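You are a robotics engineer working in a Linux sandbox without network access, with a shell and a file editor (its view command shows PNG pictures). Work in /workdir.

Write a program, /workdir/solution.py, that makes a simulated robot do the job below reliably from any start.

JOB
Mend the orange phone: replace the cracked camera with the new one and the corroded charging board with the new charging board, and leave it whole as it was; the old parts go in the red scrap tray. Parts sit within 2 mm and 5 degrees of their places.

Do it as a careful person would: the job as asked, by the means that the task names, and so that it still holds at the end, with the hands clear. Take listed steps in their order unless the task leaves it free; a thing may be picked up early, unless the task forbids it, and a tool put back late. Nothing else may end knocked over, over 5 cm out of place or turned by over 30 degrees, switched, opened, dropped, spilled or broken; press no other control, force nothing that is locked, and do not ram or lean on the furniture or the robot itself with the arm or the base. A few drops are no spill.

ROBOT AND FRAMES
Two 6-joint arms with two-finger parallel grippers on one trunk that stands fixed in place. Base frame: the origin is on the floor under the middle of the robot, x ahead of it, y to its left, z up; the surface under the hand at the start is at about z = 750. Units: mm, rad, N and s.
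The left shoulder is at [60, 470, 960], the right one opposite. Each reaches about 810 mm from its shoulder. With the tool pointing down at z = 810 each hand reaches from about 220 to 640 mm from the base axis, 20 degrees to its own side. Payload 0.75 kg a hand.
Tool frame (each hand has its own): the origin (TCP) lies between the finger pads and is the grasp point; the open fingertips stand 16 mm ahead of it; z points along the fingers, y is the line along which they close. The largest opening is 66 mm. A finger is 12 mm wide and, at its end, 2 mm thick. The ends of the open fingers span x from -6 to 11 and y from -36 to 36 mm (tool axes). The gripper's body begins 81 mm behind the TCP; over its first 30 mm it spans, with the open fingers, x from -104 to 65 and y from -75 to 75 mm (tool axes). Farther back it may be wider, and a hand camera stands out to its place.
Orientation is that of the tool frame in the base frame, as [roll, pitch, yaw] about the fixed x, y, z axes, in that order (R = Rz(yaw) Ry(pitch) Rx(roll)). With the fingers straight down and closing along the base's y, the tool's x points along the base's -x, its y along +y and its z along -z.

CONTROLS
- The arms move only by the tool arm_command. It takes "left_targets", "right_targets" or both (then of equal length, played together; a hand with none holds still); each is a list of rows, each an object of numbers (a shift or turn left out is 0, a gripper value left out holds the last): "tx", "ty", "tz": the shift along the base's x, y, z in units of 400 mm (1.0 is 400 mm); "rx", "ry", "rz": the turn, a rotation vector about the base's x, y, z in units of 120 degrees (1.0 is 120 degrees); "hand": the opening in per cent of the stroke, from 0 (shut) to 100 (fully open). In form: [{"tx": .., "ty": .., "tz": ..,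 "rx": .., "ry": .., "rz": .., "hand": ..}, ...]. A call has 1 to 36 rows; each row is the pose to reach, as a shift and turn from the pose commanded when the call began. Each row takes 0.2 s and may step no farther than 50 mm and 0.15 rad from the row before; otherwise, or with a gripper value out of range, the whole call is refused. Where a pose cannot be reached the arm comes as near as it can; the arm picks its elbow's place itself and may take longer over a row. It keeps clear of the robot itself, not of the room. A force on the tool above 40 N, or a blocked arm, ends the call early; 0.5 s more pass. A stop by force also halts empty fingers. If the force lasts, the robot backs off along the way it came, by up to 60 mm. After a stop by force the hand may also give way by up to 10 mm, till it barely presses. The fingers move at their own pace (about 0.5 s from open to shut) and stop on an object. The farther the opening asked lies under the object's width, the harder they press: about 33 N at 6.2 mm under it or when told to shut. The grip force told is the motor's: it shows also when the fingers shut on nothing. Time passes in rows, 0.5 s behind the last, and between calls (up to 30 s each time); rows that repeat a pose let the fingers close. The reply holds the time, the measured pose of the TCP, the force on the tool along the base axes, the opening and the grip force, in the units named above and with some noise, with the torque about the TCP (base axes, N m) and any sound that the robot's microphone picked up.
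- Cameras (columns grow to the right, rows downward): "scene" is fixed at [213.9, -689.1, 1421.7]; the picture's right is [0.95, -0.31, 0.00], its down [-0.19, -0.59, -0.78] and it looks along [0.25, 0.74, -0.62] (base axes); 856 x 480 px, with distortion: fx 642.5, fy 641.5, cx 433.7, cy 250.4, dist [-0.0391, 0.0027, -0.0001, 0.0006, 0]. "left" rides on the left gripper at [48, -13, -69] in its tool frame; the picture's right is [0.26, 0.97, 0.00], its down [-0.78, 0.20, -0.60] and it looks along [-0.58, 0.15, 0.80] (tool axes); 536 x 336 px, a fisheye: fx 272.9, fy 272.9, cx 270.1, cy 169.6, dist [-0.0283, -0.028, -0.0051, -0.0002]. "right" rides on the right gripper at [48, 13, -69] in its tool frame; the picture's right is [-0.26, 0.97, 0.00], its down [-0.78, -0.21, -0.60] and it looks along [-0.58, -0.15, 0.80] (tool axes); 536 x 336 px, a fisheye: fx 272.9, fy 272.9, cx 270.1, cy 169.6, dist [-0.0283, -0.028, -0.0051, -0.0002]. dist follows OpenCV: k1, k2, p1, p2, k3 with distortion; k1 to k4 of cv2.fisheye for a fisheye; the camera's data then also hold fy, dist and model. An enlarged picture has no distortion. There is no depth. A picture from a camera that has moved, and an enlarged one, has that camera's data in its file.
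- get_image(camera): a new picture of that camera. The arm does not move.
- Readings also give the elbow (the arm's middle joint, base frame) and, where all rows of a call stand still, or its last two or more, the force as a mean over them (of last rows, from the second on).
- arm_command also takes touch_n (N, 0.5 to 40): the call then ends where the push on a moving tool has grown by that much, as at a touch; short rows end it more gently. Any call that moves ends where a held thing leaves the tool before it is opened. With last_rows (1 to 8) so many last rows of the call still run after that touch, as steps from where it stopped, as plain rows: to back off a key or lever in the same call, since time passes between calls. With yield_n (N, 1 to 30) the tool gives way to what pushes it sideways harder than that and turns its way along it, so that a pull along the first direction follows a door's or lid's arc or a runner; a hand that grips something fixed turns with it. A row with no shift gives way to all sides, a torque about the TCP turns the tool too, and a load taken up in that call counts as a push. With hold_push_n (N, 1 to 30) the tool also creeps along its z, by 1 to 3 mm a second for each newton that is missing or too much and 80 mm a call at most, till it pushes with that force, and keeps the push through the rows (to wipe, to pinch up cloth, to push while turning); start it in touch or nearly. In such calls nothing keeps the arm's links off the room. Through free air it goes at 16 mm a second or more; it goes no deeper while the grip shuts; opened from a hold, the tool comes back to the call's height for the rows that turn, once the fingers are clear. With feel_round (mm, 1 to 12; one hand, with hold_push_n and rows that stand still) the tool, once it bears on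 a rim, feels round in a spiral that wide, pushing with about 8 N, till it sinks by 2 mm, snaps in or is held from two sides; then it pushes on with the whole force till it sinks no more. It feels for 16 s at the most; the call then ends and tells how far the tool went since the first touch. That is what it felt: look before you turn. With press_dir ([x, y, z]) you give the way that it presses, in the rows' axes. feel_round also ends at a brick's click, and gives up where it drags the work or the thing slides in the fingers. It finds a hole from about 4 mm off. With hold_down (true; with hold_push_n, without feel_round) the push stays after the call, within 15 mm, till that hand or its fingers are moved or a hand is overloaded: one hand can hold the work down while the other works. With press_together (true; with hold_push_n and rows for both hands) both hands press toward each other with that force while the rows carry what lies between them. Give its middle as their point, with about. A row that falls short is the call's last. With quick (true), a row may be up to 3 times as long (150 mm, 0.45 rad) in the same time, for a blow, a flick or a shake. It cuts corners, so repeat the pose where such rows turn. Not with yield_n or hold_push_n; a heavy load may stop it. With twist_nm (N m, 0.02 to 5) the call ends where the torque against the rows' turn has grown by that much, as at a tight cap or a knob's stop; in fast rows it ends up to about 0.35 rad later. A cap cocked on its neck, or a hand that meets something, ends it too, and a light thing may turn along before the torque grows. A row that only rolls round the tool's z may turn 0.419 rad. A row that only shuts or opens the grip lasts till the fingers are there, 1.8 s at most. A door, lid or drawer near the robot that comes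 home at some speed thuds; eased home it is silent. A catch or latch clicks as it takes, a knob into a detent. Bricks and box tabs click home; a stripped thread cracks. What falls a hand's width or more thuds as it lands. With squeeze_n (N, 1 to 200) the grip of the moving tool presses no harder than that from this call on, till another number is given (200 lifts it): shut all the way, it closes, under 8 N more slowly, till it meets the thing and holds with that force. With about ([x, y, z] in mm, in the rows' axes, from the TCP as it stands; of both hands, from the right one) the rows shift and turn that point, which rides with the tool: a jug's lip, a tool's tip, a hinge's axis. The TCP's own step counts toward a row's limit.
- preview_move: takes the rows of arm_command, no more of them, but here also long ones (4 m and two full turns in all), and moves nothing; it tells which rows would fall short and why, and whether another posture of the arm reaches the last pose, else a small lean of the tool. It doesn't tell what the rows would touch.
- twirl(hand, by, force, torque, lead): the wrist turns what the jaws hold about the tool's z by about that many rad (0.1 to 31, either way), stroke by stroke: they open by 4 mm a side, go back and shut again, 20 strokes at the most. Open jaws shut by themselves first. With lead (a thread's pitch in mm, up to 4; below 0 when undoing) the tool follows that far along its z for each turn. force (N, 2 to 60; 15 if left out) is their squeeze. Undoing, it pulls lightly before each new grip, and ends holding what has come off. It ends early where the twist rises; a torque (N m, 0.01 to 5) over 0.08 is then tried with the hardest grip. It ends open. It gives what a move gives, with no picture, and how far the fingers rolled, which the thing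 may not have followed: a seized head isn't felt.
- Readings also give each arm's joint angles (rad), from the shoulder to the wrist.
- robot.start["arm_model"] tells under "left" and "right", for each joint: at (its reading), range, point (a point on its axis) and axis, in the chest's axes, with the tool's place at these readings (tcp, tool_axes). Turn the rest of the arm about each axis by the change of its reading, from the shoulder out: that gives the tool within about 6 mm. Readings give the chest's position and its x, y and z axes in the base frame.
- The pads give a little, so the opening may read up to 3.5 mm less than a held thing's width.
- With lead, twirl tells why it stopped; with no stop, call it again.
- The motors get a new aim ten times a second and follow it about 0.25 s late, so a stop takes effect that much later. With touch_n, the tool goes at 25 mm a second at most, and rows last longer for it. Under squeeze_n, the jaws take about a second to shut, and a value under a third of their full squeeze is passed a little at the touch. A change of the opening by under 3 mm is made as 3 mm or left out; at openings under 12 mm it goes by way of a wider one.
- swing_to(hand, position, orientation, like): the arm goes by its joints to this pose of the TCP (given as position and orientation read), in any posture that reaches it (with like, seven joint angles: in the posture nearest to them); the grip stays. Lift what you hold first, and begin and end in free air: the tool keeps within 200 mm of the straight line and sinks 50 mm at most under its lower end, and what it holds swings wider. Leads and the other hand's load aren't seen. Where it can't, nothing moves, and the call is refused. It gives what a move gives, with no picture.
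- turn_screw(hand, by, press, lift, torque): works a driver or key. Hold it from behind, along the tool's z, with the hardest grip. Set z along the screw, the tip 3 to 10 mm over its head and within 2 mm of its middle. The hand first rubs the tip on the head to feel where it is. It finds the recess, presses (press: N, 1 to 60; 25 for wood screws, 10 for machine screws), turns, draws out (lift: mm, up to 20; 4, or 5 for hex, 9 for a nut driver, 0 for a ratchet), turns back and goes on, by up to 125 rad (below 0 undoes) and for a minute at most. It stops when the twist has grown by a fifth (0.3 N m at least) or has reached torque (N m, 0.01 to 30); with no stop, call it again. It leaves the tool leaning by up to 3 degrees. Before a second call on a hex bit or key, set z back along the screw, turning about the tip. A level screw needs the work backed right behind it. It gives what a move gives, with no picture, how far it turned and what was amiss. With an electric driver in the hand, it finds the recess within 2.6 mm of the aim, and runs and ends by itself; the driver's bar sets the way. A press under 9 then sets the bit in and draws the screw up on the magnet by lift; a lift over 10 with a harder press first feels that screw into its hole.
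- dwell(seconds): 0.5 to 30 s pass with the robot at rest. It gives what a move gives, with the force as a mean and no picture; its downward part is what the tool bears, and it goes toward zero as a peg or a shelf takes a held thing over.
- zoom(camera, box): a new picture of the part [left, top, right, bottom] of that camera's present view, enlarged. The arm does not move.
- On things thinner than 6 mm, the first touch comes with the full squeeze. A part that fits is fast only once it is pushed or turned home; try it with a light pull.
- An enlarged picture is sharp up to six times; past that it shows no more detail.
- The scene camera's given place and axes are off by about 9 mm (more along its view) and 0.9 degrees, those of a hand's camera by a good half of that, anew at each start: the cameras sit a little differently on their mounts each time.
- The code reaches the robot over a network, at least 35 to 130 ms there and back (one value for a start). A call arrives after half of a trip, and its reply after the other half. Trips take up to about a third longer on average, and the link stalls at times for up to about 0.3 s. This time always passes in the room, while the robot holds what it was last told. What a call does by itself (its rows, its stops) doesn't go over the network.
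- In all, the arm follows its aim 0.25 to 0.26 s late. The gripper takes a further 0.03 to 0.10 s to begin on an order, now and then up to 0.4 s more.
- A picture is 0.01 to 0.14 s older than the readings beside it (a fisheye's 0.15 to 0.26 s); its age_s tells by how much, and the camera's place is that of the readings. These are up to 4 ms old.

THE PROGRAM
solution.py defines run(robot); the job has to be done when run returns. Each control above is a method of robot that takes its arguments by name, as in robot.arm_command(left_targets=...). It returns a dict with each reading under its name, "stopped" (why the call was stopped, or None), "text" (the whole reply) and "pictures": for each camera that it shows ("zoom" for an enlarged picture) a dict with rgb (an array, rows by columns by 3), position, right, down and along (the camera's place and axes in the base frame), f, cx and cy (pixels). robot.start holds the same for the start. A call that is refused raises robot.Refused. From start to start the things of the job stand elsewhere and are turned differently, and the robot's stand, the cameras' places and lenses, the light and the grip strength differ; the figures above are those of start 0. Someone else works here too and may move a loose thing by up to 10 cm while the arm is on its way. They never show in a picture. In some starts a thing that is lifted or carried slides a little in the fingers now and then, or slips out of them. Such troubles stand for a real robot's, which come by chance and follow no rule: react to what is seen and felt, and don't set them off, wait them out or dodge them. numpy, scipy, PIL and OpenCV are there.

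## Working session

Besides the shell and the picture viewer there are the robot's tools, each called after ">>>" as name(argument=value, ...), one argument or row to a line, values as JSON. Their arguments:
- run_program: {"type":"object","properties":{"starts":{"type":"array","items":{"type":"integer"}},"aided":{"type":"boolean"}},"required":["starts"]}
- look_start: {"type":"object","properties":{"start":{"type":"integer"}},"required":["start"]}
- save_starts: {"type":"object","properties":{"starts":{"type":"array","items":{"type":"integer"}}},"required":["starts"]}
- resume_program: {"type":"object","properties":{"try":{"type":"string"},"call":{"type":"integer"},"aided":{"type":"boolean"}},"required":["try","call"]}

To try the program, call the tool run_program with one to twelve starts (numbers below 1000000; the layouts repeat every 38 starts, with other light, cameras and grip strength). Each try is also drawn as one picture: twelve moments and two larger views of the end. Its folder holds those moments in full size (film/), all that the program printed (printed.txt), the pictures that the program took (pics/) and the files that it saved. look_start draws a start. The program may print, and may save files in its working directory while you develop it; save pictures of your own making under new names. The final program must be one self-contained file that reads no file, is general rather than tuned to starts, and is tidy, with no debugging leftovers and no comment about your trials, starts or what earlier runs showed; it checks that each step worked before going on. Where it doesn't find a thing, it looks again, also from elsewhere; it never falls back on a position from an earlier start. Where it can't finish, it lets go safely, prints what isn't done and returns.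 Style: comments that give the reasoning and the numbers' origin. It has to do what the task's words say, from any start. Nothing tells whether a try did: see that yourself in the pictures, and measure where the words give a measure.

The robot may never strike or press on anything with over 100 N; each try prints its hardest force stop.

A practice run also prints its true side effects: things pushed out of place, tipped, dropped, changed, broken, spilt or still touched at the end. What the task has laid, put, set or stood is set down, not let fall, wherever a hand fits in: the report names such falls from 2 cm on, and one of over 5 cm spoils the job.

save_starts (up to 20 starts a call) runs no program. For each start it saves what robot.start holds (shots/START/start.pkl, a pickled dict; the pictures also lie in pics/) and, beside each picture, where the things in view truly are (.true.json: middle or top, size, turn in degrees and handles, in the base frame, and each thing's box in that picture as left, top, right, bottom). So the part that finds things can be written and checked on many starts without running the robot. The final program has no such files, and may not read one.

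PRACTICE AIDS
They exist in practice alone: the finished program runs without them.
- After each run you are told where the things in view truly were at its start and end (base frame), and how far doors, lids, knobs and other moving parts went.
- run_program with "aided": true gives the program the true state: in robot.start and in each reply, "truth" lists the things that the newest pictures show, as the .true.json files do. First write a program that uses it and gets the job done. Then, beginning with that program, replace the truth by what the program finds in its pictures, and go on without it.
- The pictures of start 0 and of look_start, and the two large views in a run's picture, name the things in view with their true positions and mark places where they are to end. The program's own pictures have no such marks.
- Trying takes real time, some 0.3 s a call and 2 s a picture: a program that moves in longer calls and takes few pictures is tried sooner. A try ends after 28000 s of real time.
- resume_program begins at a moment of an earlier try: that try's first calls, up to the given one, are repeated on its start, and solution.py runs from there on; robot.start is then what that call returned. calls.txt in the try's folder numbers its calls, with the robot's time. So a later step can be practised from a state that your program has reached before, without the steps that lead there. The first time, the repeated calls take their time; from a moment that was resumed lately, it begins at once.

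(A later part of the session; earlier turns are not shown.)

>>> run_program(
  starts=[29,67,58,59,60,61,62,63,64,65,66,105],
  aided=true,
)

```text
start 29: the program ran to its end; ended at 752 s after 508 calls; force stops 0; side effects: none; picture: runs/036_start29/film.png
truly, at the start (base frame, mm): phone chassis middle [500.0, -144.0, 782.0], turned -90.0 degrees; new camera middle [451.0, 1.0, 764.0], turned -90.0 degrees; new charging board middle [389.0, 1.0, 763.0], turned -90.0 degrees; phone back middle [500.0, -144.0, 786.0], turned -90.0 degrees; red scrap tray top [587.0, -5.0, 754.0], turned 17.0 degrees; cleaning caddy middle [500.0, 197.0, 761.0], turned -90.0 degrees; scrap tray middle [587.0, -5.0, 760.0], turned 17.0 degrees; battery cell middle [375.0, -405.0, 763.0], turned -90.0 degrees; battery cell middle [375.0, -439.0, 763.0], turned -90.0 degrees; battery cell middle [375.0, -473.0, 763.0], turned -90.0 degrees; contact plate middle [490.0, -450.0, 762.0], turned -90.0 degrees; battery cell middle [375.0, -507.0, 763.0], turned -90.0 degrees; battery cell middle [375.0, -541.0, 763.0], turned -90.0 degrees
truly, at the end (base frame, mm): phone chassis middle [500.0, -144.0, 782.0], turned -90.0 degrees; new charging board middle [478.0, -144.0, 785.0], turned -90.0 degrees; phone back middle [500.0, -144.0, 786.0], turned -90.0 degrees; corroded charging board middle [592.0, -15.0, 759.0], turned -59.0 degrees; red scrap tray top [587.0, -5.0, 754.0], turned 17.0 degrees; battery cell middle [375.0, -405.0, 763.0], turned -90.0 degrees; battery cell middle [375.0, -439.0, 763.0], turned -90.0 degrees; battery cell middle [375.0, -473.0, 763.0], turned -90.0 degrees; battery cell middle [375.0, -507.0, 763.0], turned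 -90.0 degrees; contact plate middle [490.0, -450.0, 762.0], turned -90.0 degrees; cleaning caddy middle [500.0, 197.0, 761.0], turned -90.0 degrees; battery cell middle [375.0, -541.0, 763.0], turned -90.0 degrees; polishing cloth middle [487.0, 489.0, 769.0], its own corners [[448.0, 489.0, 751.0], [506.0, 413.0, 751.0], [430.0, 514.0, 776.0], [505.0, 609.0, 751.0]], 23% lying open; battery cell middle [375.0, -575.0, 763.0], turned -90.0 degrees; cell spacer middle [595.0, -450.0, 760.0], turned -90.0 degrees
The phone is mended.

start 67: the program ran to its end; ended at 942 s after 585 calls; force stops 0; side effects: none; picture: runs/036_start67/film.png
truly, at the start (base frame, mm): phone chassis middle [500.0, -144.0, 782.0], turned -90.0 degrees; new camera middle [451.0, 1.0, 764.0], turned -90.0 degrees; new charging board middle [389.0, 1.0, 763.0], turned -90.0 degrees; phone back middle [500.0, -144.0, 786.0], turned -90.0 degrees; red scrap tray top [587.0, -5.0, 754.0], turned 17.0 degrees; battery cell middle [375.0, -405.0, 763.0], turned -90.0 degrees; battery cell middle [375.0, -439.0, 763.0], turned -90.0 degrees; contact plate middle [490.0, -450.0, 762.0], turned -90.0 degrees; battery cell middle [375.0, -473.0, 763.0], turned -90.0 degrees; battery cell middle [375.0, -507.0, 763.0], turned -90.0 degrees; cell spacer middle [595.0, -450.0, 760.0], turned -90.0 degrees; battery cell middle [375.0, -541.0, 763.0], turned -90.0 degrees; battery cell middle [375.0, -575.0, 763.0], turned -90.0 degrees; cleaning caddy middle [500.0, 197.0, 761.0], turned -90.0 degrees; power bank foot middle [515.0, -615.0, 762.0], turned -90.0 degrees; scrap tray middle [587.0, -5.0, 760.0], turned 17.0 degrees
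truly, at the end (base frame, mm): phone chassis middle [500.0, -144.0, 782.0], turned -90.0 degrees; new camera middle [551.0, -127.0, 786.0], turned -90.0 degrees; new charging board middle [478.0, -144.0, 785.0], turned -90.0 degrees; phone back middle [500.0, -144.0, 786.0], turned -90.0 degrees; cracked camera middle [574.0, -40.0, 757.0], turned -60.0 degrees; corroded charging board middle [594.0, -14.0, 758.0], turned -66.0 degrees; red scrap tray top [587.0, -5.0, 754.0], turned 17.0 degrees; battery cell middle [375.0, -405.0, 763.0], turned -90.0 degrees; battery cell middle [375.0, -439.0, 763.0], turned -90.0 degrees; battery cell middle [375.0, -473.0, 763.0], turned -90.0 degrees; battery cell middle [375.0, -507.0, 763.0], turned -90.0 degrees; contact plate middle [490.0, -450.0, 762.0], turned -90.0 degrees; cleaning caddy middle [500.0, 197.0, 761.0], turned -90.0 degrees; battery cell middle [375.0, -541.0, 763.0], turned -90.0 degrees; polishing cloth middle [487.0, 489.0, 769.0], its own corners [[448.0, 489.0, 751.0], [506.0, 413.0, 751.0], [430.0, 514.0, 776.0], [505.0, 609.0, 751.0]], 23% lying open; battery cell middle [375.0, -575.0, 763.0], turned -90.0 degrees
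Trying again: stopped in row 13 (right hand): the held thing left the tool; the commanded pose is now the measured one
Trying again: stopped in row 7 (right hand): the held thing left the tool; the commanded pose is now the measured one
Trying again: stopped in row 27 (right hand): the held thing left the tool; the commanded pose is now the measured one
The phone is mended.

start 58: the program ran to its end; ended at 738 s after 488 calls; force stops 0; side effects: none; picture: runs/036_start58/film.png
truly, at the start (base frame, mm): phone chassis middle [450.0, -144.0, 782.0], turned -90.0 degrees; new camera middle [401.0, 1.0, 764.0], turned -90.0 degrees; new charging board middle [339.0, 1.0, 763.0], turned -90.0 degrees; phone back middle [450.0, -144.0, 786.0], turned -90.0 degrees; red scrap tray top [544.0, -14.0, 754.0], turned -152.0 degrees; battery cell middle [325.0, -405.0, 763.0], turned -90.0 degrees; battery cell middle [325.0, -439.0, 763.0], turned -90.0 degrees; contact plate middle [440.0, -450.0, 762.0], turned -90.0 degrees; battery cell middle [325.0, -473.0, 763.0], turned -90.0 degrees; cleaning caddy middle [450.0, 197.0, 761.0], turned -90.0 degrees; cell spacer middle [545.0, -450.0, 760.0], turned -90.0 degrees; battery cell middle [325.0, -507.0, 763.0], turned -90.0 degrees; scrap tray middle [544.0, -14.0, 760.0], turned -152.0 degrees; battery cell middle [325.0, -541.0, 763.0], turned -90.0 degrees; leaflet middle [741.0, -165.0, 883.0], turned -91.0 degrees; battery cell middle [325.0, -575.0, 763.0], turned -90.0 degrees
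truly, at the end (base frame, mm): phone chassis middle [450.0, -144.0, 782.0], turned -90.0 degrees; new camera middle [501.0, -127.0, 786.0], turned -90.0 degrees; new charging board middle [428.0, -144.0, 785.0], turned -90.0 degrees; phone back middle [450.0, -144.0, 786.0], turned -90.0 degrees; cracked camera middle [529.0, -53.0, 757.0], turned -60.0 degrees; corroded charging board middle [541.0, -2.0, 756.0], turned -60.0 degrees; red scrap tray top [544.0, -14.0, 754.0], turned -152.0 degrees; battery cell middle [325.0, -405.0, 763.0], turned -90.0 degrees; battery cell middle [325.0, -439.0, 763.0], turned -90.0 degrees; battery cell middle [325.0, -473.0, 763.0], turned -90.0 degrees; contact plate middle [440.0, -450.0, 762.0], turned -90.0 degrees; battery cell middle [325.0, -507.0, 763.0], turned -90.0 degrees; cleaning caddy middle [450.0, 197.0, 761.0], turned -90.0 degrees; polishing cloth middle [437.0, 489.0, 769.0], its own corners [[398.0, 489.0, 751.0], [456.0, 413.0, 751.0], [380.0, 514.0, 776.0], [455.0, 609.0, 751.0]], 23% lying open; battery cell middle [325.0, -541.0, 763.0], turned -90.0 degrees; battery cell middle [325.0, -575.0, 763.0], turned -90.0 degrees
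The phone is mended.

start 59: the program ran to its end; ended at 807 s after 523 calls; force stops 0; side effects: none; picture: runs/036_start59/film.png
truly, at the start (base frame, mm): phone chassis middle [450.0, -194.0, 782.0], turned -90.0 degrees; new camera middle [401.0, -49.0, 764.0], turned -90.0 degrees; new charging board middle [339.0, -49.0, 763.0], turned -90.0 degrees; phone back middle [450.0, -194.0, 786.0], turned -90.0 degrees; red scrap tray top [540.0, -83.0, 754.0], turned -94.0 degrees; cleaning caddy middle [450.0, 147.0, 761.0], turned -90.0 degrees; battery cell middle [325.0, -455.0, 763.0], turned -90.0 degrees; contact plate middle [440.0, -500.0, 762.0], turned -90.0 degrees; battery cell middle [325.0, -489.0, 763.0], turned -90.0 degrees; scrap tray middle [540.0, -83.0, 760.0], turned -94.0 degrees; battery cell middle [325.0, -523.0, 763.0], turned -90.0 degrees; battery cell middle [325.0, -557.0, 763.0], turned -90.0 degrees; cell spacer middle [545.0, -500.0, 760.0], turned -90.0 degrees; battery cell middle [325.0, -591.0, 763.0], turned -90.0 degrees; battery cell middle [325.0, -625.0, 763.0], turned -90.0 degrees; power bank foot middle [465.0, -665.0, 762.0], turned -90.0 degrees
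truly, at the end (base frame, mm): phone chassis middle [450.0, -194.0, 782.0], turned -90.0 degrees; new camera middle [501.0, -177.0, 786.0], turned -90.0 degrees; new charging board middle [428.0, -194.0, 785.0], turned -90.0 degrees; phone back middle [450.0, -194.0, 786.0], turned -90.0 degrees; cracked camera middle [500.0, -103.0, 757.0], turned -75.0 degrees; corroded charging board middle [544.0, -73.0, 756.0], turned -60.0 degrees; red scrap tray top [540.0, -83.0, 754.0], turned -94.0 degrees; battery cell middle [325.0, -455.0, 763.0], turned -90.0 degrees; polishing cloth middle [437.0, 439.0, 769.0], its own corners [[398.0, 439.0, 751.0], [456.0, 363.0, 751.0], [380.0, 464.0, 776.0], [455.0, 559.0, 751.0]], 23% lying open; battery cell middle [325.0, -489.0, 763.0], turned -90.0 degrees; battery cell middle [325.0, -523.0, 763.0], turned -90.0 degrees; cleaning caddy middle [450.0, 147.0, 761.0], turned -90.0 degrees; contact plate middle [440.0, -500.0, 762.0], turned -90.0 degrees; battery cell middle [325.0, -557.0, 763.0], turned -90.0 degrees; battery cell middle [325.0, -591.0, 763.0], turned -90.0 degrees; cell spacer middle [545.0, -500.0, 760.0], turned -90.0 degrees
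Trying again: stopped in row 10 (right hand): the held thing left the tool; the commanded pose is now the measured one
The phone is mended.

start 60: the program ran to its end; ended at 706 s after 455 calls; force stops 0; side effects: none; picture: runs/036_start60/film.png
truly, at the start (base frame, mm): phone chassis middle [500.0, -144.0, 782.0], turned -90.0 degrees; new camera middle [451.0, 1.0, 764.0], turned -90.0 degrees; new charging board middle [389.0, 1.0, 763.0], turned -90.0 degrees; phone back middle [500.0, -144.0, 786.0], turned -90.0 degrees; cracked camera middle [551.0, -127.0, 786.0], turned -90.0 degrees; red scrap tray top [532.0, -9.0, 754.0], turned -174.0 degrees; battery cell middle [375.0, -405.0, 763.0], turned -90.0 degrees; cleaning caddy middle [500.0, 197.0, 761.0], turned -90.0 degrees; scrap tray middle [532.0, -9.0, 760.0], turned -174.0 degrees; battery cell middle [375.0, -439.0, 763.0], turned -90.0 degrees; contact plate middle [490.0, -450.0, 762.0], turned -90.0 degrees; battery cell middle [375.0, -473.0, 763.0], turned -90.0 degrees; battery cell middle [375.0, -507.0, 763.0], turned -90.0 degrees; cell spacer middle [595.0, -450.0, 760.0], turned -90.0 degrees; leaflet middle [743.0, -165.0, 883.0], turned -84.0 degrees; battery cell middle [375.0, -541.0, 763.0], turned -90.0 degrees
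truly, at the end (base frame, mm): phone chassis middle [500.0, -144.0, 782.0], turned -90.0 degrees; new camera middle [551.0, -127.0, 786.0], turned -90.0 degrees; new charging board middle [478.0, -144.0, 785.0], turned -90.0 degrees; phone back middle [500.0, -144.0, 786.0], turned -90.0 degrees; cracked camera middle [507.0, -43.0, 757.0], turned -75.0 degrees; corroded charging board middle [539.0, 3.0, 756.0], turned -30.0 degrees; red scrap tray top [532.0, -9.0, 754.0], turned -174.0 degrees; battery cell middle [375.0, -405.0, 763.0], turned -90.0 degrees; battery cell middle [375.0, -439.0, 763.0], turned -90.0 degrees; battery cell middle [375.0, -473.0, 763.0], turned -90.0 degrees; battery cell middle [375.0, -507.0, 763.0], turned -90.0 degrees; contact plate middle [490.0, -450.0, 762.0], turned -90.0 degrees; cleaning caddy middle [500.0, 197.0, 761.0], turned -90.0 degrees; battery cell middle [375.0, -541.0, 763.0], turned -90.0 degrees; polishing cloth middle [487.0, 489.0, 769.0], its own corners [[448.0, 489.0, 751.0], [506.0, 413.0, 751.0], [430.0, 514.0, 776.0], [505.0, 609.0, 751.0]], 23% lying open; battery cell middle [375.0, -575.0, 763.0], turned -90.0 degrees
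The phone is mended.

start 61: the program ran to its end; ended at 770 s after 498 calls; force stops 0; side effects: none; picture: runs/036_start61/film.png
truly, at the start (base frame, mm): phone chassis middle [450.0, -194.0, 782.0], turned -90.0 degrees; new camera middle [401.0, -49.0, 764.0], turned -90.0 degrees; new charging board middle [339.0, -49.0, 763.0], turned -90.0 degrees; phone back middle [450.0, -194.0, 786.0], turned -90.0 degrees; red scrap tray top [509.0, -80.0, 754.0], turned 93.0 degrees; scrap tray middle [509.0, -80.0, 760.0], turned 93.0 degrees; cleaning caddy middle [450.0, 147.0, 761.0], turned -90.0 degrees; battery cell middle [325.0, -455.0, 763.0], turned -90.0 degrees; contact plate middle [440.0, -500.0, 762.0], turned -90.0 degrees; battery cell middle [325.0, -489.0, 763.0], turned -90.0 degrees; battery cell middle [325.0, -523.0, 763.0], turned -90.0 degrees; cell spacer middle [545.0, -500.0, 760.0], turned -90.0 degrees; battery cell middle [325.0, -557.0, 763.0], turned -90.0 degrees; battery cell middle [325.0, -591.0, 763.0], turned -90.0 degrees; battery cell middle [325.0, -625.0, 763.0], turned -90.0 degrees; leaflet middle [729.0, -147.0, 883.0], turned -89.0 degrees
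truly, at the end (base frame, mm): phone chassis middle [450.0, -194.0, 782.0], turned -90.0 degrees; new camera middle [501.0, -177.0, 786.0], turned -90.0 degrees; new charging board middle [428.0, -194.0, 785.0], turned -90.0 degrees; phone back middle [450.0, -194.0, 786.0], turned -90.0 degrees; cracked camera middle [489.0, -96.0, 757.0], turned -75.0 degrees; corroded charging board middle [500.0, -75.0, 756.0], turned -105.0 degrees; red scrap tray top [509.0, -80.0, 754.0], turned 93.0 degrees; battery cell middle [325.0, -455.0, 763.0], turned -90.0 degrees; polishing cloth middle [437.0, 439.0, 769.0], its own corners [[398.0, 439.0, 751.0], [456.0, 363.0, 751.0], [380.0, 464.0, 776.0], [455.0, 559.0, 751.0]], 23% lying open; battery cell middle [325.0, -489.0, 763.0], turned -90.0 degrees; battery cell middle [325.0, -523.0, 763.0], turned -90.0 degrees; cleaning caddy middle [450.0, 147.0, 761.0], turned -90.0 degrees; contact plate middle [440.0, -500.0, 762.0], turned -90.0 degrees; battery cell middle [325.0, -557.0, 763.0], turned -90.0 degrees; battery cell middle [325.0, -591.0, 763.0], turned -90.0 degrees; scrap tray middle [509.0, -80.0, 760.0], turned 93.0 degrees
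The phone is mended.

start 62: the program ran to its end; ended at 915 s after 583 calls; force stops 0; side effects: none; picture: runs/036_start62/film.png
truly, at the start (base frame, mm): phone chassis middle [450.0, -94.0, 782.0], turned -90.0 degrees; new camera middle [401.0, 51.0, 764.0], turned -90.0 degrees; new charging board middle [339.0, 51.0, 763.0], turned -90.0 degrees; phone back middle [450.0, -94.0, 786.0], turned -90.0 degrees; red scrap tray top [524.0, 34.0, 754.0], turned -134.0 degrees; battery cell middle [325.0, -355.0, 763.0], turned -90.0 degrees; battery cell middle [325.0, -389.0, 763.0], turned -90.0 degrees; scrap tray middle [524.0, 34.0, 760.0], turned -134.0 degrees; cleaning caddy middle [450.0, 247.0, 761.0], turned -90.0 degrees; battery cell middle [325.0, -423.0, 763.0], turned -90.0 degrees; contact plate middle [440.0, -400.0, 762.0], turned -90.0 degrees; battery cell middle [325.0, -457.0, 763.0], turned -90.0 degrees; battery cell middle [325.0, -491.0, 763.0], turned -90.0 degrees; cell spacer middle [545.0, -400.0, 760.0], turned -90.0 degrees
truly, at the end (base frame, mm): phone chassis middle [450.0, -94.0, 782.0], turned -90.0 degrees; new camera middle [501.0, -77.0, 786.0], turned -90.0 degrees; new charging board middle [428.0, -95.0, 785.0], turned -92.0 degrees; mainboard cover middle [496.0, -94.0, 786.0], turned -90.0 degrees; phone back middle [450.0, -94.0, 786.0], turned -90.0 degrees; cracked camera middle [505.0, 16.0, 757.0], turned -45.0 degrees; corroded charging board middle [508.0, 43.0, 756.0], turned -130.0 degrees; red scrap tray top [524.0, 34.0, 754.0], turned -134.0 degrees; battery cell middle [325.0, -355.0, 763.0], turned -90.0 degrees; battery cell middle [325.0, -389.0, 763.0], turned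 -90.0 degrees; battery cell middle [325.0, -423.0, 763.0], turned -90.0 degrees; battery cell middle [325.0, -457.0, 763.0], turned -90.0 degrees; contact plate middle [440.0, -400.0, 762.0], turned -90.0 degrees; cleaning caddy middle [450.0, 247.0, 761.0], turned -90.0 degrees; battery cell middle [325.0, -491.0, 763.0], turned -90.0 degrees; battery cell middle [325.0, -525.0, 763.0], turned -90.0 degrees
Trying again: stopped in row 1 (left hand): the held thing left the tool; the commanded pose is now the measured one
Trying again: stopped in row 21 (left hand): the held thing left the tool; the commanded pose is now the measured one
Trying again: stopped in row 8 (right hand): the held thing left the tool; the commanded pose is now the measured one
The phone is mended.

start 63: the program ran to its end; ended at 560 s after 349 calls; force stops 0; side effects: none; picture: runs/036_start63/film.png
truly, at the start (base frame, mm): phone chassis middle [500.0, -144.0, 782.0], turned -90.0 degrees; new camera middle [451.0, 1.0, 764.0], turned -90.0 degrees; new charging board middle [389.0, 1.0, 763.0], turned -90.0 degrees; phone back middle [500.0, -144.0, 786.0], turned -90.0 degrees; red scrap tray top [554.0, 5.0, 754.0], turned -109.0 degrees; scrap tray middle [554.0, 5.0, 760.0], turned -109.0 degrees; cleaning caddy middle [500.0, 197.0, 761.0], turned -90.0 degrees; battery cell middle [375.0, -405.0, 763.0], turned -90.0 degrees; battery cell middle [375.0, -439.0, 763.0], turned -90.0 degrees; battery cell middle [375.0, -473.0, 763.0], turned -90.0 degrees
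truly, at the end (base frame, mm): phone chassis middle [500.0, -144.0, 782.0], turned -90.0 degrees; new camera middle [549.0, -127.0, 787.0], turned -91.0 degrees; new charging board middle [473.0, -98.0, 760.0], turned -88.0 degrees; mainboard cover middle [379.0, -84.0, 753.0], turned -90.0 degrees; speaker housing middle [379.0, -175.0, 753.0], turned -90.0 degrees; slim battery middle [379.0, -250.0, 752.0], turned -90.0 degrees; phone back middle [502.0, -250.0, 753.0], turned -90.0 degrees; cracked camera middle [514.0, -8.0, 757.0], turned -45.0 degrees; corroded charging board middle [572.0, 12.0, 756.0], turned -60.0 degrees; red scrap tray top [554.0, 5.0, 754.0], turned -109.0 degrees; battery cell middle [375.0, -405.0, 763.0], turned -90.0 degrees; battery cell middle [375.0, -439.0, 763.0], turned -90.0 degrees; battery cell middle [375.0, -473.0, 763.0], turned -90.0 degrees; battery cell middle [375.0, -507.0, 763.0], turned -90.0 degrees; cleaning caddy middle [500.0, 197.0, 761.0], turned -90.0 degrees; contact plate middle [490.0, -450.0, 762.0], turned -90.0 degrees
Trying again: stopped in row 18 (right hand): the held thing left the tool; the commanded pose is now the measured one
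Trying again: stopped in row 19 (right hand): the held thing left the tool; the commanded pose is now the measured one
Trying again: stopped in row 5 (right hand): the held thing left the tool; the commanded pose is now the measured one
Stopped: there is no way to take the new charging board and put it in the phone. Not done: new charging board in the phone; mainboard cover in the phone; speaker housing in the phone; battery in the phone; phone back in the phone.

start 64: the program ran to its end; ended at 737 s after 477 calls; force stops 0; side effects: none; picture: runs/036_start64/film.png
truly, at the start (base frame, mm): phone chassis middle [500.0, -194.0, 782.0], turned -90.0 degrees; new camera middle [451.0, -49.0, 764.0], turned -90.0 degrees; new charging board middle [389.0, -49.0, 763.0], turned -90.0 degrees; phone back middle [500.0, -194.0, 786.0], turned -90.0 degrees; red scrap tray top [569.0, -64.0, 754.0], turned 97.0 degrees; battery cell middle [375.0, -455.0, 763.0], turned -90.0 degrees; battery cell middle [375.0, -489.0, 763.0], turned -90.0 degrees; battery cell middle [375.0, -523.0, 763.0], turned -90.0 degrees; contact plate middle [490.0, -500.0, 762.0], turned -90.0 degrees; battery cell middle [375.0, -557.0, 763.0], turned -90.0 degrees; cleaning caddy middle [500.0, 147.0, 761.0], turned -90.0 degrees; battery cell middle [375.0, -591.0, 763.0], turned -90.0 degrees; scrap tray middle [569.0, -64.0, 760.0], turned 97.0 degrees; battery cell middle [375.0, -625.0, 763.0], turned -90.0 degrees; cell spacer middle [595.0, -500.0, 760.0], turned -90.0 degrees
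truly, at the end (base frame, mm): phone chassis middle [500.0, -194.0, 782.0], turned -90.0 degrees; new camera middle [551.0, -177.0, 786.0], turned -90.0 degrees; new charging board middle [478.0, -194.0, 785.0], turned -90.0 degrees; phone back middle [500.0, -194.0, 786.0], turned -90.0 degrees; cracked camera middle [528.0, -91.0, 757.0], turned -75.0 degrees; corroded charging board middle [574.0, -64.0, 756.0], turned -60.0 degrees; red scrap tray top [569.0, -64.0, 754.0], turned 97.0 degrees; battery cell middle [375.0, -455.0, 763.0], turned -90.0 degrees; battery cell middle [375.0, -489.0, 763.0], turned -90.0 degrees; polishing cloth middle [487.0, 439.0, 769.0], its own corners [[448.0, 439.0, 751.0], [506.0, 363.0, 751.0], [430.0, 464.0, 776.0], [505.0, 559.0, 751.0]], 23% lying open; battery cell middle [375.0, -523.0, 763.0], turned -90.0 degrees; battery cell middle [375.0, -557.0, 763.0], turned -90.0 degrees; cleaning caddy middle [500.0, 147.0, 761.0], turned -90.0 degrees; contact plate middle [490.0, -500.0, 762.0], turned -90.0 degrees; battery cell middle [375.0, -591.0, 763.0], turned -90.0 degrees; battery cell middle [375.0, -625.0, 763.0], turned -90.0 degrees
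The phone is mended.

start 65: the program ran to its end; ended at 689 s after 455 calls; force stops 0; side effects: none; picture: runs/036_start65/film.png
truly, at the start (base frame, mm): phone chassis middle [450.0, -194.0, 782.0], turned -90.0 degrees; new camera middle [401.0, -49.0, 764.0], turned -90.0 degrees; new charging board middle [339.0, -49.0, 763.0], turned -90.0 degrees; phone back middle [450.0, -194.0, 786.0], turned -90.0 degrees; cracked camera middle [501.0, -177.0, 786.0], turned -90.0 degrees; red scrap tray top [537.0, -67.0, 754.0], turned -72.0 degrees; battery cell middle [325.0, -455.0, 763.0], turned -90.0 degrees; cleaning caddy middle [450.0, 147.0, 761.0], turned -90.0 degrees; battery cell middle [325.0, -489.0, 763.0], turned -90.0 degrees; contact plate middle [440.0, -500.0, 762.0], turned -90.0 degrees; scrap tray middle [537.0, -67.0, 760.0], turned -72.0 degrees; battery cell middle [325.0, -523.0, 763.0], turned -90.0 degrees; battery cell middle [325.0, -557.0, 763.0], turned -90.0 degrees; cell spacer middle [545.0, -500.0, 760.0], turned -90.0 degrees; battery cell middle [325.0, -591.0, 763.0], turned -90.0 degrees; battery cell middle [325.0, -625.0, 763.0], turned -90.0 degrees
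truly, at the end (base frame, mm): phone chassis middle [450.0, -194.0, 782.0], turned -90.0 degrees; new camera middle [501.0, -177.0, 786.0], turned -90.0 degrees; new charging board middle [428.0, -194.0, 785.0], turned -90.0 degrees; phone back middle [450.0, -194.0, 786.0], turned -90.0 degrees; cracked camera middle [508.0, -95.0, 757.0], turned -60.0 degrees; corroded charging board middle [542.0, -52.0, 756.0], turned -60.0 degrees; red scrap tray top [537.0, -67.0, 754.0], turned -72.0 degrees; battery cell middle [325.0, -455.0, 763.0], turned -90.0 degrees; polishing cloth middle [437.0, 439.0, 769.0], its own corners [[398.0, 439.0, 751.0], [456.0, 363.0, 751.0], [380.0, 464.0, 776.0], [455.0, 559.0, 751.0]], 23% lying open; battery cell middle [325.0, -489.0, 763.0], turned -90.0 degrees; cleaning caddy middle [450.0, 147.0, 761.0], turned -90.0 degrees; battery cell middle [325.0, -523.0, 763.0], turned -90.0 degrees; contact plate middle [440.0, -500.0, 762.0], turned -90.0 degrees; battery cell middle [325.0, -557.0, 763.0], turned -90.0 degrees; battery cell middle [325.0, -591.0, 763.0], turned -90.0 degrees; cell spacer middle [545.0, -500.0, 760.0], turned -90.0 degrees
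The phone is mended.

start 66: the program ran to its end; ended at 784 s after 520 calls; force stops 0; side effects: none; picture: runs/036_start66/film.png
truly, at the start (base frame, mm): phone chassis middle [450.0, -94.0, 782.0], turned -90.0 degrees; new camera middle [401.0, 51.0, 764.0], turned -90.0 degrees; new charging board middle [339.0, 51.0, 763.0], turned -90.0 degrees; phone back middle [450.0, -94.0, 786.0], turned -90.0 degrees; red scrap tray top [553.0, 21.0, 754.0], turned 160.0 degrees; battery cell middle [325.0, -355.0, 763.0], turned -90.0 degrees; cleaning caddy middle [450.0, 247.0, 761.0], turned -90.0 degrees; battery cell middle [325.0, -389.0, 763.0], turned -90.0 degrees; contact plate middle [440.0, -400.0, 762.0], turned -90.0 degrees; scrap tray middle [553.0, 21.0, 760.0], turned 160.0 degrees; battery cell middle [325.0, -423.0, 763.0], turned -90.0 degrees; battery cell middle [325.0, -457.0, 763.0], turned -90.0 degrees; cell spacer middle [545.0, -400.0, 760.0], turned -90.0 degrees; battery cell middle [325.0, -491.0, 763.0], turned -90.0 degrees; battery cell middle [325.0, -525.0, 763.0], turned -90.0 degrees; power bank foot middle [465.0, -565.0, 762.0], turned -90.0 degrees
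truly, at the end (base frame, mm): phone chassis middle [450.0, -94.0, 782.0], turned -90.0 degrees; new camera middle [501.0, -77.0, 786.0], turned -90.0 degrees; new charging board middle [428.0, -94.0, 785.0], turned -90.0 degrees; phone back middle [450.0, -94.0, 786.0], turned -90.0 degrees; cracked camera middle [531.0, 4.0, 757.0], turned -45.0 degrees; corroded charging board middle [560.0, 31.0, 756.0], turned -120.0 degrees; red scrap tray top [553.0, 21.0, 754.0], turned 160.0 degrees; battery cell middle [325.0, -355.0, 763.0], turned -90.0 degrees; battery cell middle [325.0, -389.0, 763.0], turned -90.0 degrees; battery cell middle [325.0, -423.0, 763.0], turned -90.0 degrees; battery cell middle [325.0, -457.0, 763.0], turned -90.0 degrees; contact plate middle [440.0, -400.0, 762.0], turned -90.0 degrees; cleaning caddy middle [450.0, 247.0, 761.0], turned -90.0 degrees; battery cell middle [325.0, -491.0, 763.0], turned -90.0 degrees; battery cell middle [325.0, -525.0, 763.0], turned -90.0 degrees; cell spacer middle [545.0, -400.0, 760.0], turned -90.0 degrees
The phone is mended.

start 105: the program ran to its end; ended at 740 s after 486 calls; force stops 0; side effects: none; picture: runs/036_start105/film.png
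truly, at the start (base frame, mm): phone chassis middle [500.0, -144.0, 782.0], turned -90.0 degrees; new camera middle [451.0, 1.0, 764.0], turned -90.0 degrees; new charging board middle [389.0, 1.0, 763.0], turned -90.0 degrees; phone back middle [500.0, -144.0, 786.0], turned -90.0 degrees; red scrap tray top [587.0, -5.0, 754.0], turned 17.0 degrees; battery cell middle [375.0, -405.0, 763.0], turned -90.0 degrees; battery cell middle [375.0, -439.0, 763.0], turned -90.0 degrees; contact plate middle [490.0, -450.0, 762.0], turned -90.0 degrees; battery cell middle [375.0, -473.0, 763.0], turned -90.0 degrees; battery cell middle [375.0, -507.0, 763.0], turned -90.0 degrees; cell spacer middle [595.0, -450.0, 760.0], turned -90.0 degrees; battery cell middle [375.0, -541.0, 763.0], turned -90.0 degrees; battery cell middle [375.0, -575.0, 763.0], turned -90.0 degrees; cleaning caddy middle [500.0, 197.0, 761.0], turned -90.0 degrees; power bank foot middle [515.0, -615.0, 762.0], turned -90.0 degrees; scrap tray middle [587.0, -5.0, 760.0], turned 17.0 degrees
truly, at the end (base frame, mm): phone chassis middle [500.0, -144.0, 782.0], turned -90.0 degrees; new camera middle [551.0, -127.0, 786.0], turned -90.0 degrees; new charging board middle [478.0, -144.0, 785.0], turned -90.0 degrees; phone back middle [500.0, -144.0, 786.0], turned -90.0 degrees; cracked camera middle [574.0, -41.0, 757.0], turned -59.0 degrees; corroded charging board middle [591.0, -13.0, 758.0], turned -59.0 degrees; red scrap tray top [587.0, -5.0, 754.0], turned 17.0 degrees; battery cell middle [375.0, -405.0, 763.0], turned -90.0 degrees; battery cell middle [375.0, -439.0, 763.0], turned -90.0 degrees; battery cell middle [375.0, -473.0, 763.0], turned -90.0 degrees; battery cell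 middle [375.0, -507.0, 763.0], turned -90.0 degrees; contact plate middle [490.0, -450.0, 762.0], turned -90.0 degrees; cleaning caddy middle [500.0, 197.0, 761.0], turned -90.0 degrees; battery cell middle [375.0, -541.0, 763.0], turned -90.0 degrees; polishing cloth middle [487.0, 489.0, 769.0], its own corners [[448.0, 489.0, 751.0], [506.0, 413.0, 751.0], [430.0, 514.0, 776.0], [505.0, 609.0, 751.0]], 23% lying open; battery cell middle [375.0, -575.0, 763.0], turned -90.0 degrees
The phone is mended.
```

```bash
cd /workdir; grep -n -E "PLAN|MISHAP|inspected|TEXT|bear|press|loose|Stopped" runs/036_start63/out.txt | sed 's/the commanded pose is now the measured one//' | cut -c1-200 | tail -62
```

```text
26:[19] inspected phone back [ 502.95 -162.36   32.17] yaw 0.0 tilt 0.8 |true [ 0.  0. 33.] 0 0 0.95
52:[39] inspected new camera [-48.99 144.66  11.11] yaw 179.8 tilt 0.3 |true [-49. 145.  11.] 0 0 0.95
75:[45] inspected new charging board [-110.3   144.87   10.96] yaw -0.1 tilt 0.3 |true [-111.  145.   11.] 0 0 0.93
98:[51] inspected scrap tray [ 53.65 148.57   0.81] yaw 71.2 tilt 0.5 |true [ 54. 149.   0.] -19 0 1.00
100:[51] PLAN aside right grip [0. 0.] 0 lean 0 phone back [  -0.1 -105.    -0. ] yaw -0.0 tilt 0.0  1.2
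111:[70]    TEXT ['heard: pop']
121:[82] PLAN aside right grip [-5.  0.] 0 lean 0 battery [-135.08  -89.88   -0.  ] yaw 30.0 tilt 0.0  1.7
132:[95]    TEXT ['heard: pop']
135:[99]    TEXT ['stopped in row 18 (right hand): the held thing left the tool; ']
136:[99] MISHAP stopped in row 18 (right hand): the held thing left the tool; 
149:[109] inspected battery [-78.16 -79.22   5.12] yaw 20.1 tilt 10.3 |true [-79. -80.   0.] 20 10 0.86
150:[109] PLAN aside right grip [-5.  0.] 0 lean 0 battery [-120.1  -104.89   -0.  ] yaw -0.0 tilt 0.0  3.5
170:[137] PLAN aside right grip [-50.7   0. ] 0 lean 0 speaker housing [-120.03  -29.89   -0.  ] yaw -0.0 tilt 0.0  2.7
178:[146]    TEXT ['heard: pop']
191:[161] PLAN aside right grip [46.  0.] 0 lean 6 mainboard cover [-119.95   60.11   -0.  ] yaw -0.0 tilt 0.0  5.3
202:[174]    TEXT ['heard: pop']
212:[188] PLAN in the scrap tray right grip [51. 17.] 0 lean 18 cracked camera [ 14.25 134.07   4.  ] yaw 45.0 tilt 0.0  6.2
220:[197]    TEXT ['heard: pop']
234:[212] PLAN in the phone right grip [51. 17.] 0 lean 18 new camera [51.  17.  32.7] yaw -0.0 tilt 0.0 off [0. 0. 0.]  4.2
254:[249] bear 5 [-1.09 -0.66 -1.78] [-0.8 -2.2  4.3]
255:[250] bear 9 [-0.95 -0.93 -2.12] [-0.5 -3.5  7.7]
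256:[251]    TEXT ['heard: snap']
257:[251] bear 14 [-0.52 -1.1  -2.56] [-0.3 -2.  11.6]
261:[255] PLAN in the scrap tray right grip [-48.   0.] 0 lean 30 corroded charging board [ 68.33 149.11   4.01] yaw 30.0 tilt 0.0  21.9
273:[271]    TEXT ['heard: pop']
287:[286] PLAN in the phone right grip [-48.   0.] 0 lean 0 new charging board [-21.85   0.    32.8 ] yaw -0.0 tilt 0.0 off [0. 0. 0.]  0.2
300:[304]    TEXT ['stopped in row 19 (right hand): the held thing left the tool; ']
301:[304] MISHAP stopped in row 19 (right hand): the held thing left the tool; 
314:[314] inspected new charging board [-25.14  47.7    9.25] yaw -13.9 tilt 16.3 |true [-25.  48.   0.] -15 16 0.98
315:[314] PLAN in the phone right grip [-48.   0.] 0 lean 6 new charging board [-21.85   0.    32.8 ] yaw -0.0 tilt 0.0 off [0. 0. 0.]  5.4
328:[337]    TEXT ['stopped in row 5 (right hand): the held thing left the tool; ']
329:[337] MISHAP stopped in row 5 (right hand): the held thing left the tool; 
342:[347] inspected new charging board [-26.69  46.38   7.9 ] yaw 2.1 tilt 2.0 |true [-27.  46.   8.] 2 0 0.92
```

```bash
cd /workdir; grep -n -E "PLAN|MISHAP|inspected|TEXT|bear|press|loose|Stopped" runs/036_start62/out.txt | sed 's/the commanded pose is now the measured one//' | cut -c1-200 | tail -48
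```

```text
160:[134] PLAN aside right grip [46.  0.] 0 lean 6 mainboard cover [  30.01 -165.     -0.  ] yaw 90.0 tilt 0.0  5.4
168:[145]    TEXT ['heard: pop']
181:[160] PLAN in the scrap tray right grip [51. 17.] 0 lean 24 cracked camera [ 54.77 107.72   4.  ] yaw 45.0 tilt 0.0  7.0
192:[174]    TEXT ['heard: pop']
203:[187] PLAN in the phone right grip [51. 17.] 90 lean 12 new camera [51.  17.  32.7] yaw 0.0 tilt 0.0 off [ 0.  0. -0.]  5.7
223:[223]    TEXT ['heard: snap']
224:[223] bear 5 [-0.78 -0.59 -1.37] [-6.5 -3.4  2.8]
228:[227] PLAN down on the way right grip [-48.   0.] 0 lean 0 corroded charging board [-90.01  74.99  -0.  ] yaw -0.0 tilt 0.0  7.9
236:[237]    TEXT ['heard: pop']
248:[252] PLAN in the scrap tray left grip [-48.   0.] 0 lean 6 corroded charging board [ 63.87 133.27   3.99] yaw -45.0 tilt 0.0  2.4
263:[282]    TEXT ['stopped in row 1 (left hand): the held thing left the tool; ']
264:[282] MISHAP stopped in row 1 (left hand): the held thing left the tool; 
277:[292] inspected corroded charging board [-87.53  71.06  -0.07] yaw 5.1 tilt 0.4 |true [-88.  72.   0.] 5 0 0.91
278:[292] PLAN in the scrap tray left grip [-48.   0.] 0 lean 6 corroded charging board [ 63.87 133.27   3.99] yaw -45.0 tilt 0.0  2.8
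291:[311]    TEXT ['stopped in row 21 (left hand): the held thing left the tool; ']
292:[311] MISHAP stopped in row 21 (left hand): the held thing left the tool; 
305:[321] inspected corroded charging board [ 58.06 137.18   4.16] yaw -40.3 tilt 0.2 |true [ 58. 137.   4.] -40 0 0.94
307:[321] PLAN in the phone right grip [-48.   0.] 0 lean 6 new charging board [-21.85   0.    32.8 ] yaw 0.0 tilt 0.0 off [ 0.  0. -0.]  1.8
328:[361] bear 5 [-0.12 -0.31 -0.42] [0.6 1.5 6.4]
329:[362] bear 9 [-0.03 -0.51 -0.94] [ 2.6  1.8 10.2]
330:[363] bear 14 [-0.14 -0.82 -1.35] [ 3.1  0.2 14.4]
331:[364] bear 20 [-0.16 -1.23 -1.68] [ 4.7  2.6 19.6]
332:[365]    TEXT ['heard: snap']
336:[369] PLAN in the phone right grip [46.  0.] 0 lean 6 mainboard cover [46.   0.  33.1] yaw 0.0 tilt 0.0 off [ 0.  0. -0.]  1.7
356:[398] bear 5 [-0.3 -0.5 -0.2] [-4.6 -3.7  7. ]
357:[399]    TEXT ['heard: snap']
358:[399] bear 9 [-0.2  -0.59 -1.41] [-0.3 -0.1 10.9]
362:[403] PLAN in the phone right grip [-50.7   0. ] 0 lean 0 speaker housing [-50.65   0.    33.1 ] yaw 0.0 tilt 0.0 off [ 0.  0. -0.]  0.1
375:[420]    TEXT ['stopped in row 8 (right hand): the held thing left the tool; ']
376:[420] MISHAP stopped in row 8 (right hand): the held thing left the tool; 
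389:[430] inspected speaker housing [-98.62 -48.09  -0.04] yaw 1.2 tilt 0.5 |true [-99. -48.   0.] 1 0 0.85
390:[430] PLAN in the phone right grip [-50.7   0. ] 0 lean 0 speaker housing [-50.65   0.    33.1 ] yaw 0.0 tilt 0.0 off [ 0.  0. -0.]  1.7
410:[460] bear 5 [-0.   0.  -0.3] [-1.2 -0.5  6.7]
411:[461]    TEXT ['heard: snap']
412:[461] bear 9 [-0.41  0.02 -1.5 ] [-0.5  1.5 10.7]
416:[465] PLAN in the phone right grip [-5.  0.] 0 lean 0 battery [-5.   0.  33.5] yaw 0.0 tilt 0.0 off [ 0.  0. -0.]  0.2
436:[501] bear 5 [ 0.1   0.01 -0.3 ] [-1.9 -1.6  6.4]
437:[502]    TEXT ['heard: snap']
438:[502] bear 9 [ 0.19  0.62 -1.3 ] [ 3.1  4.7 10.8]
442:[506] PLAN in the phone right grip [0. 0.] 0 lean 0 phone back [-0.   0.  33.1] yaw 0.0 tilt 0.0 off [-0.  0. -0.]  0.2
462:[544] bear 5 [ 0.49  0.4  -0.2 ] [0.7 1.1 5.6]
463:[545] bear 9 [ 0.39  0.11 -0.4 ] [-4.1 -3.9 11.2]
468:[556] bear 12 [ 0.09  0.   -0.41] [ 2.3  3.6 14.3]
469:[557]    TEXT ['heard: snap']
470:[557] bear 20 [-0.4  -0.19 -1.5 ] [-5.  -4.9 19.1]
486:[567] inspected scrap tray [ 73.91 127.6    0.83] yaw -134.2 tilt 0.4 |true [ 74. 128.   0.] -44 0 0.98
499:[573] inspected corroded charging board [ 58.39 137.13   3.69] yaw -40.4 tilt 0.4 |true [ 58. 137.   4.] -40 0 0.92
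512:[581] inspected cracked camera [ 54.78 109.33   3.84] yaw 45.2 tilt 0.8 |true [ 55. 110.   4.] 45 0 0.93
```

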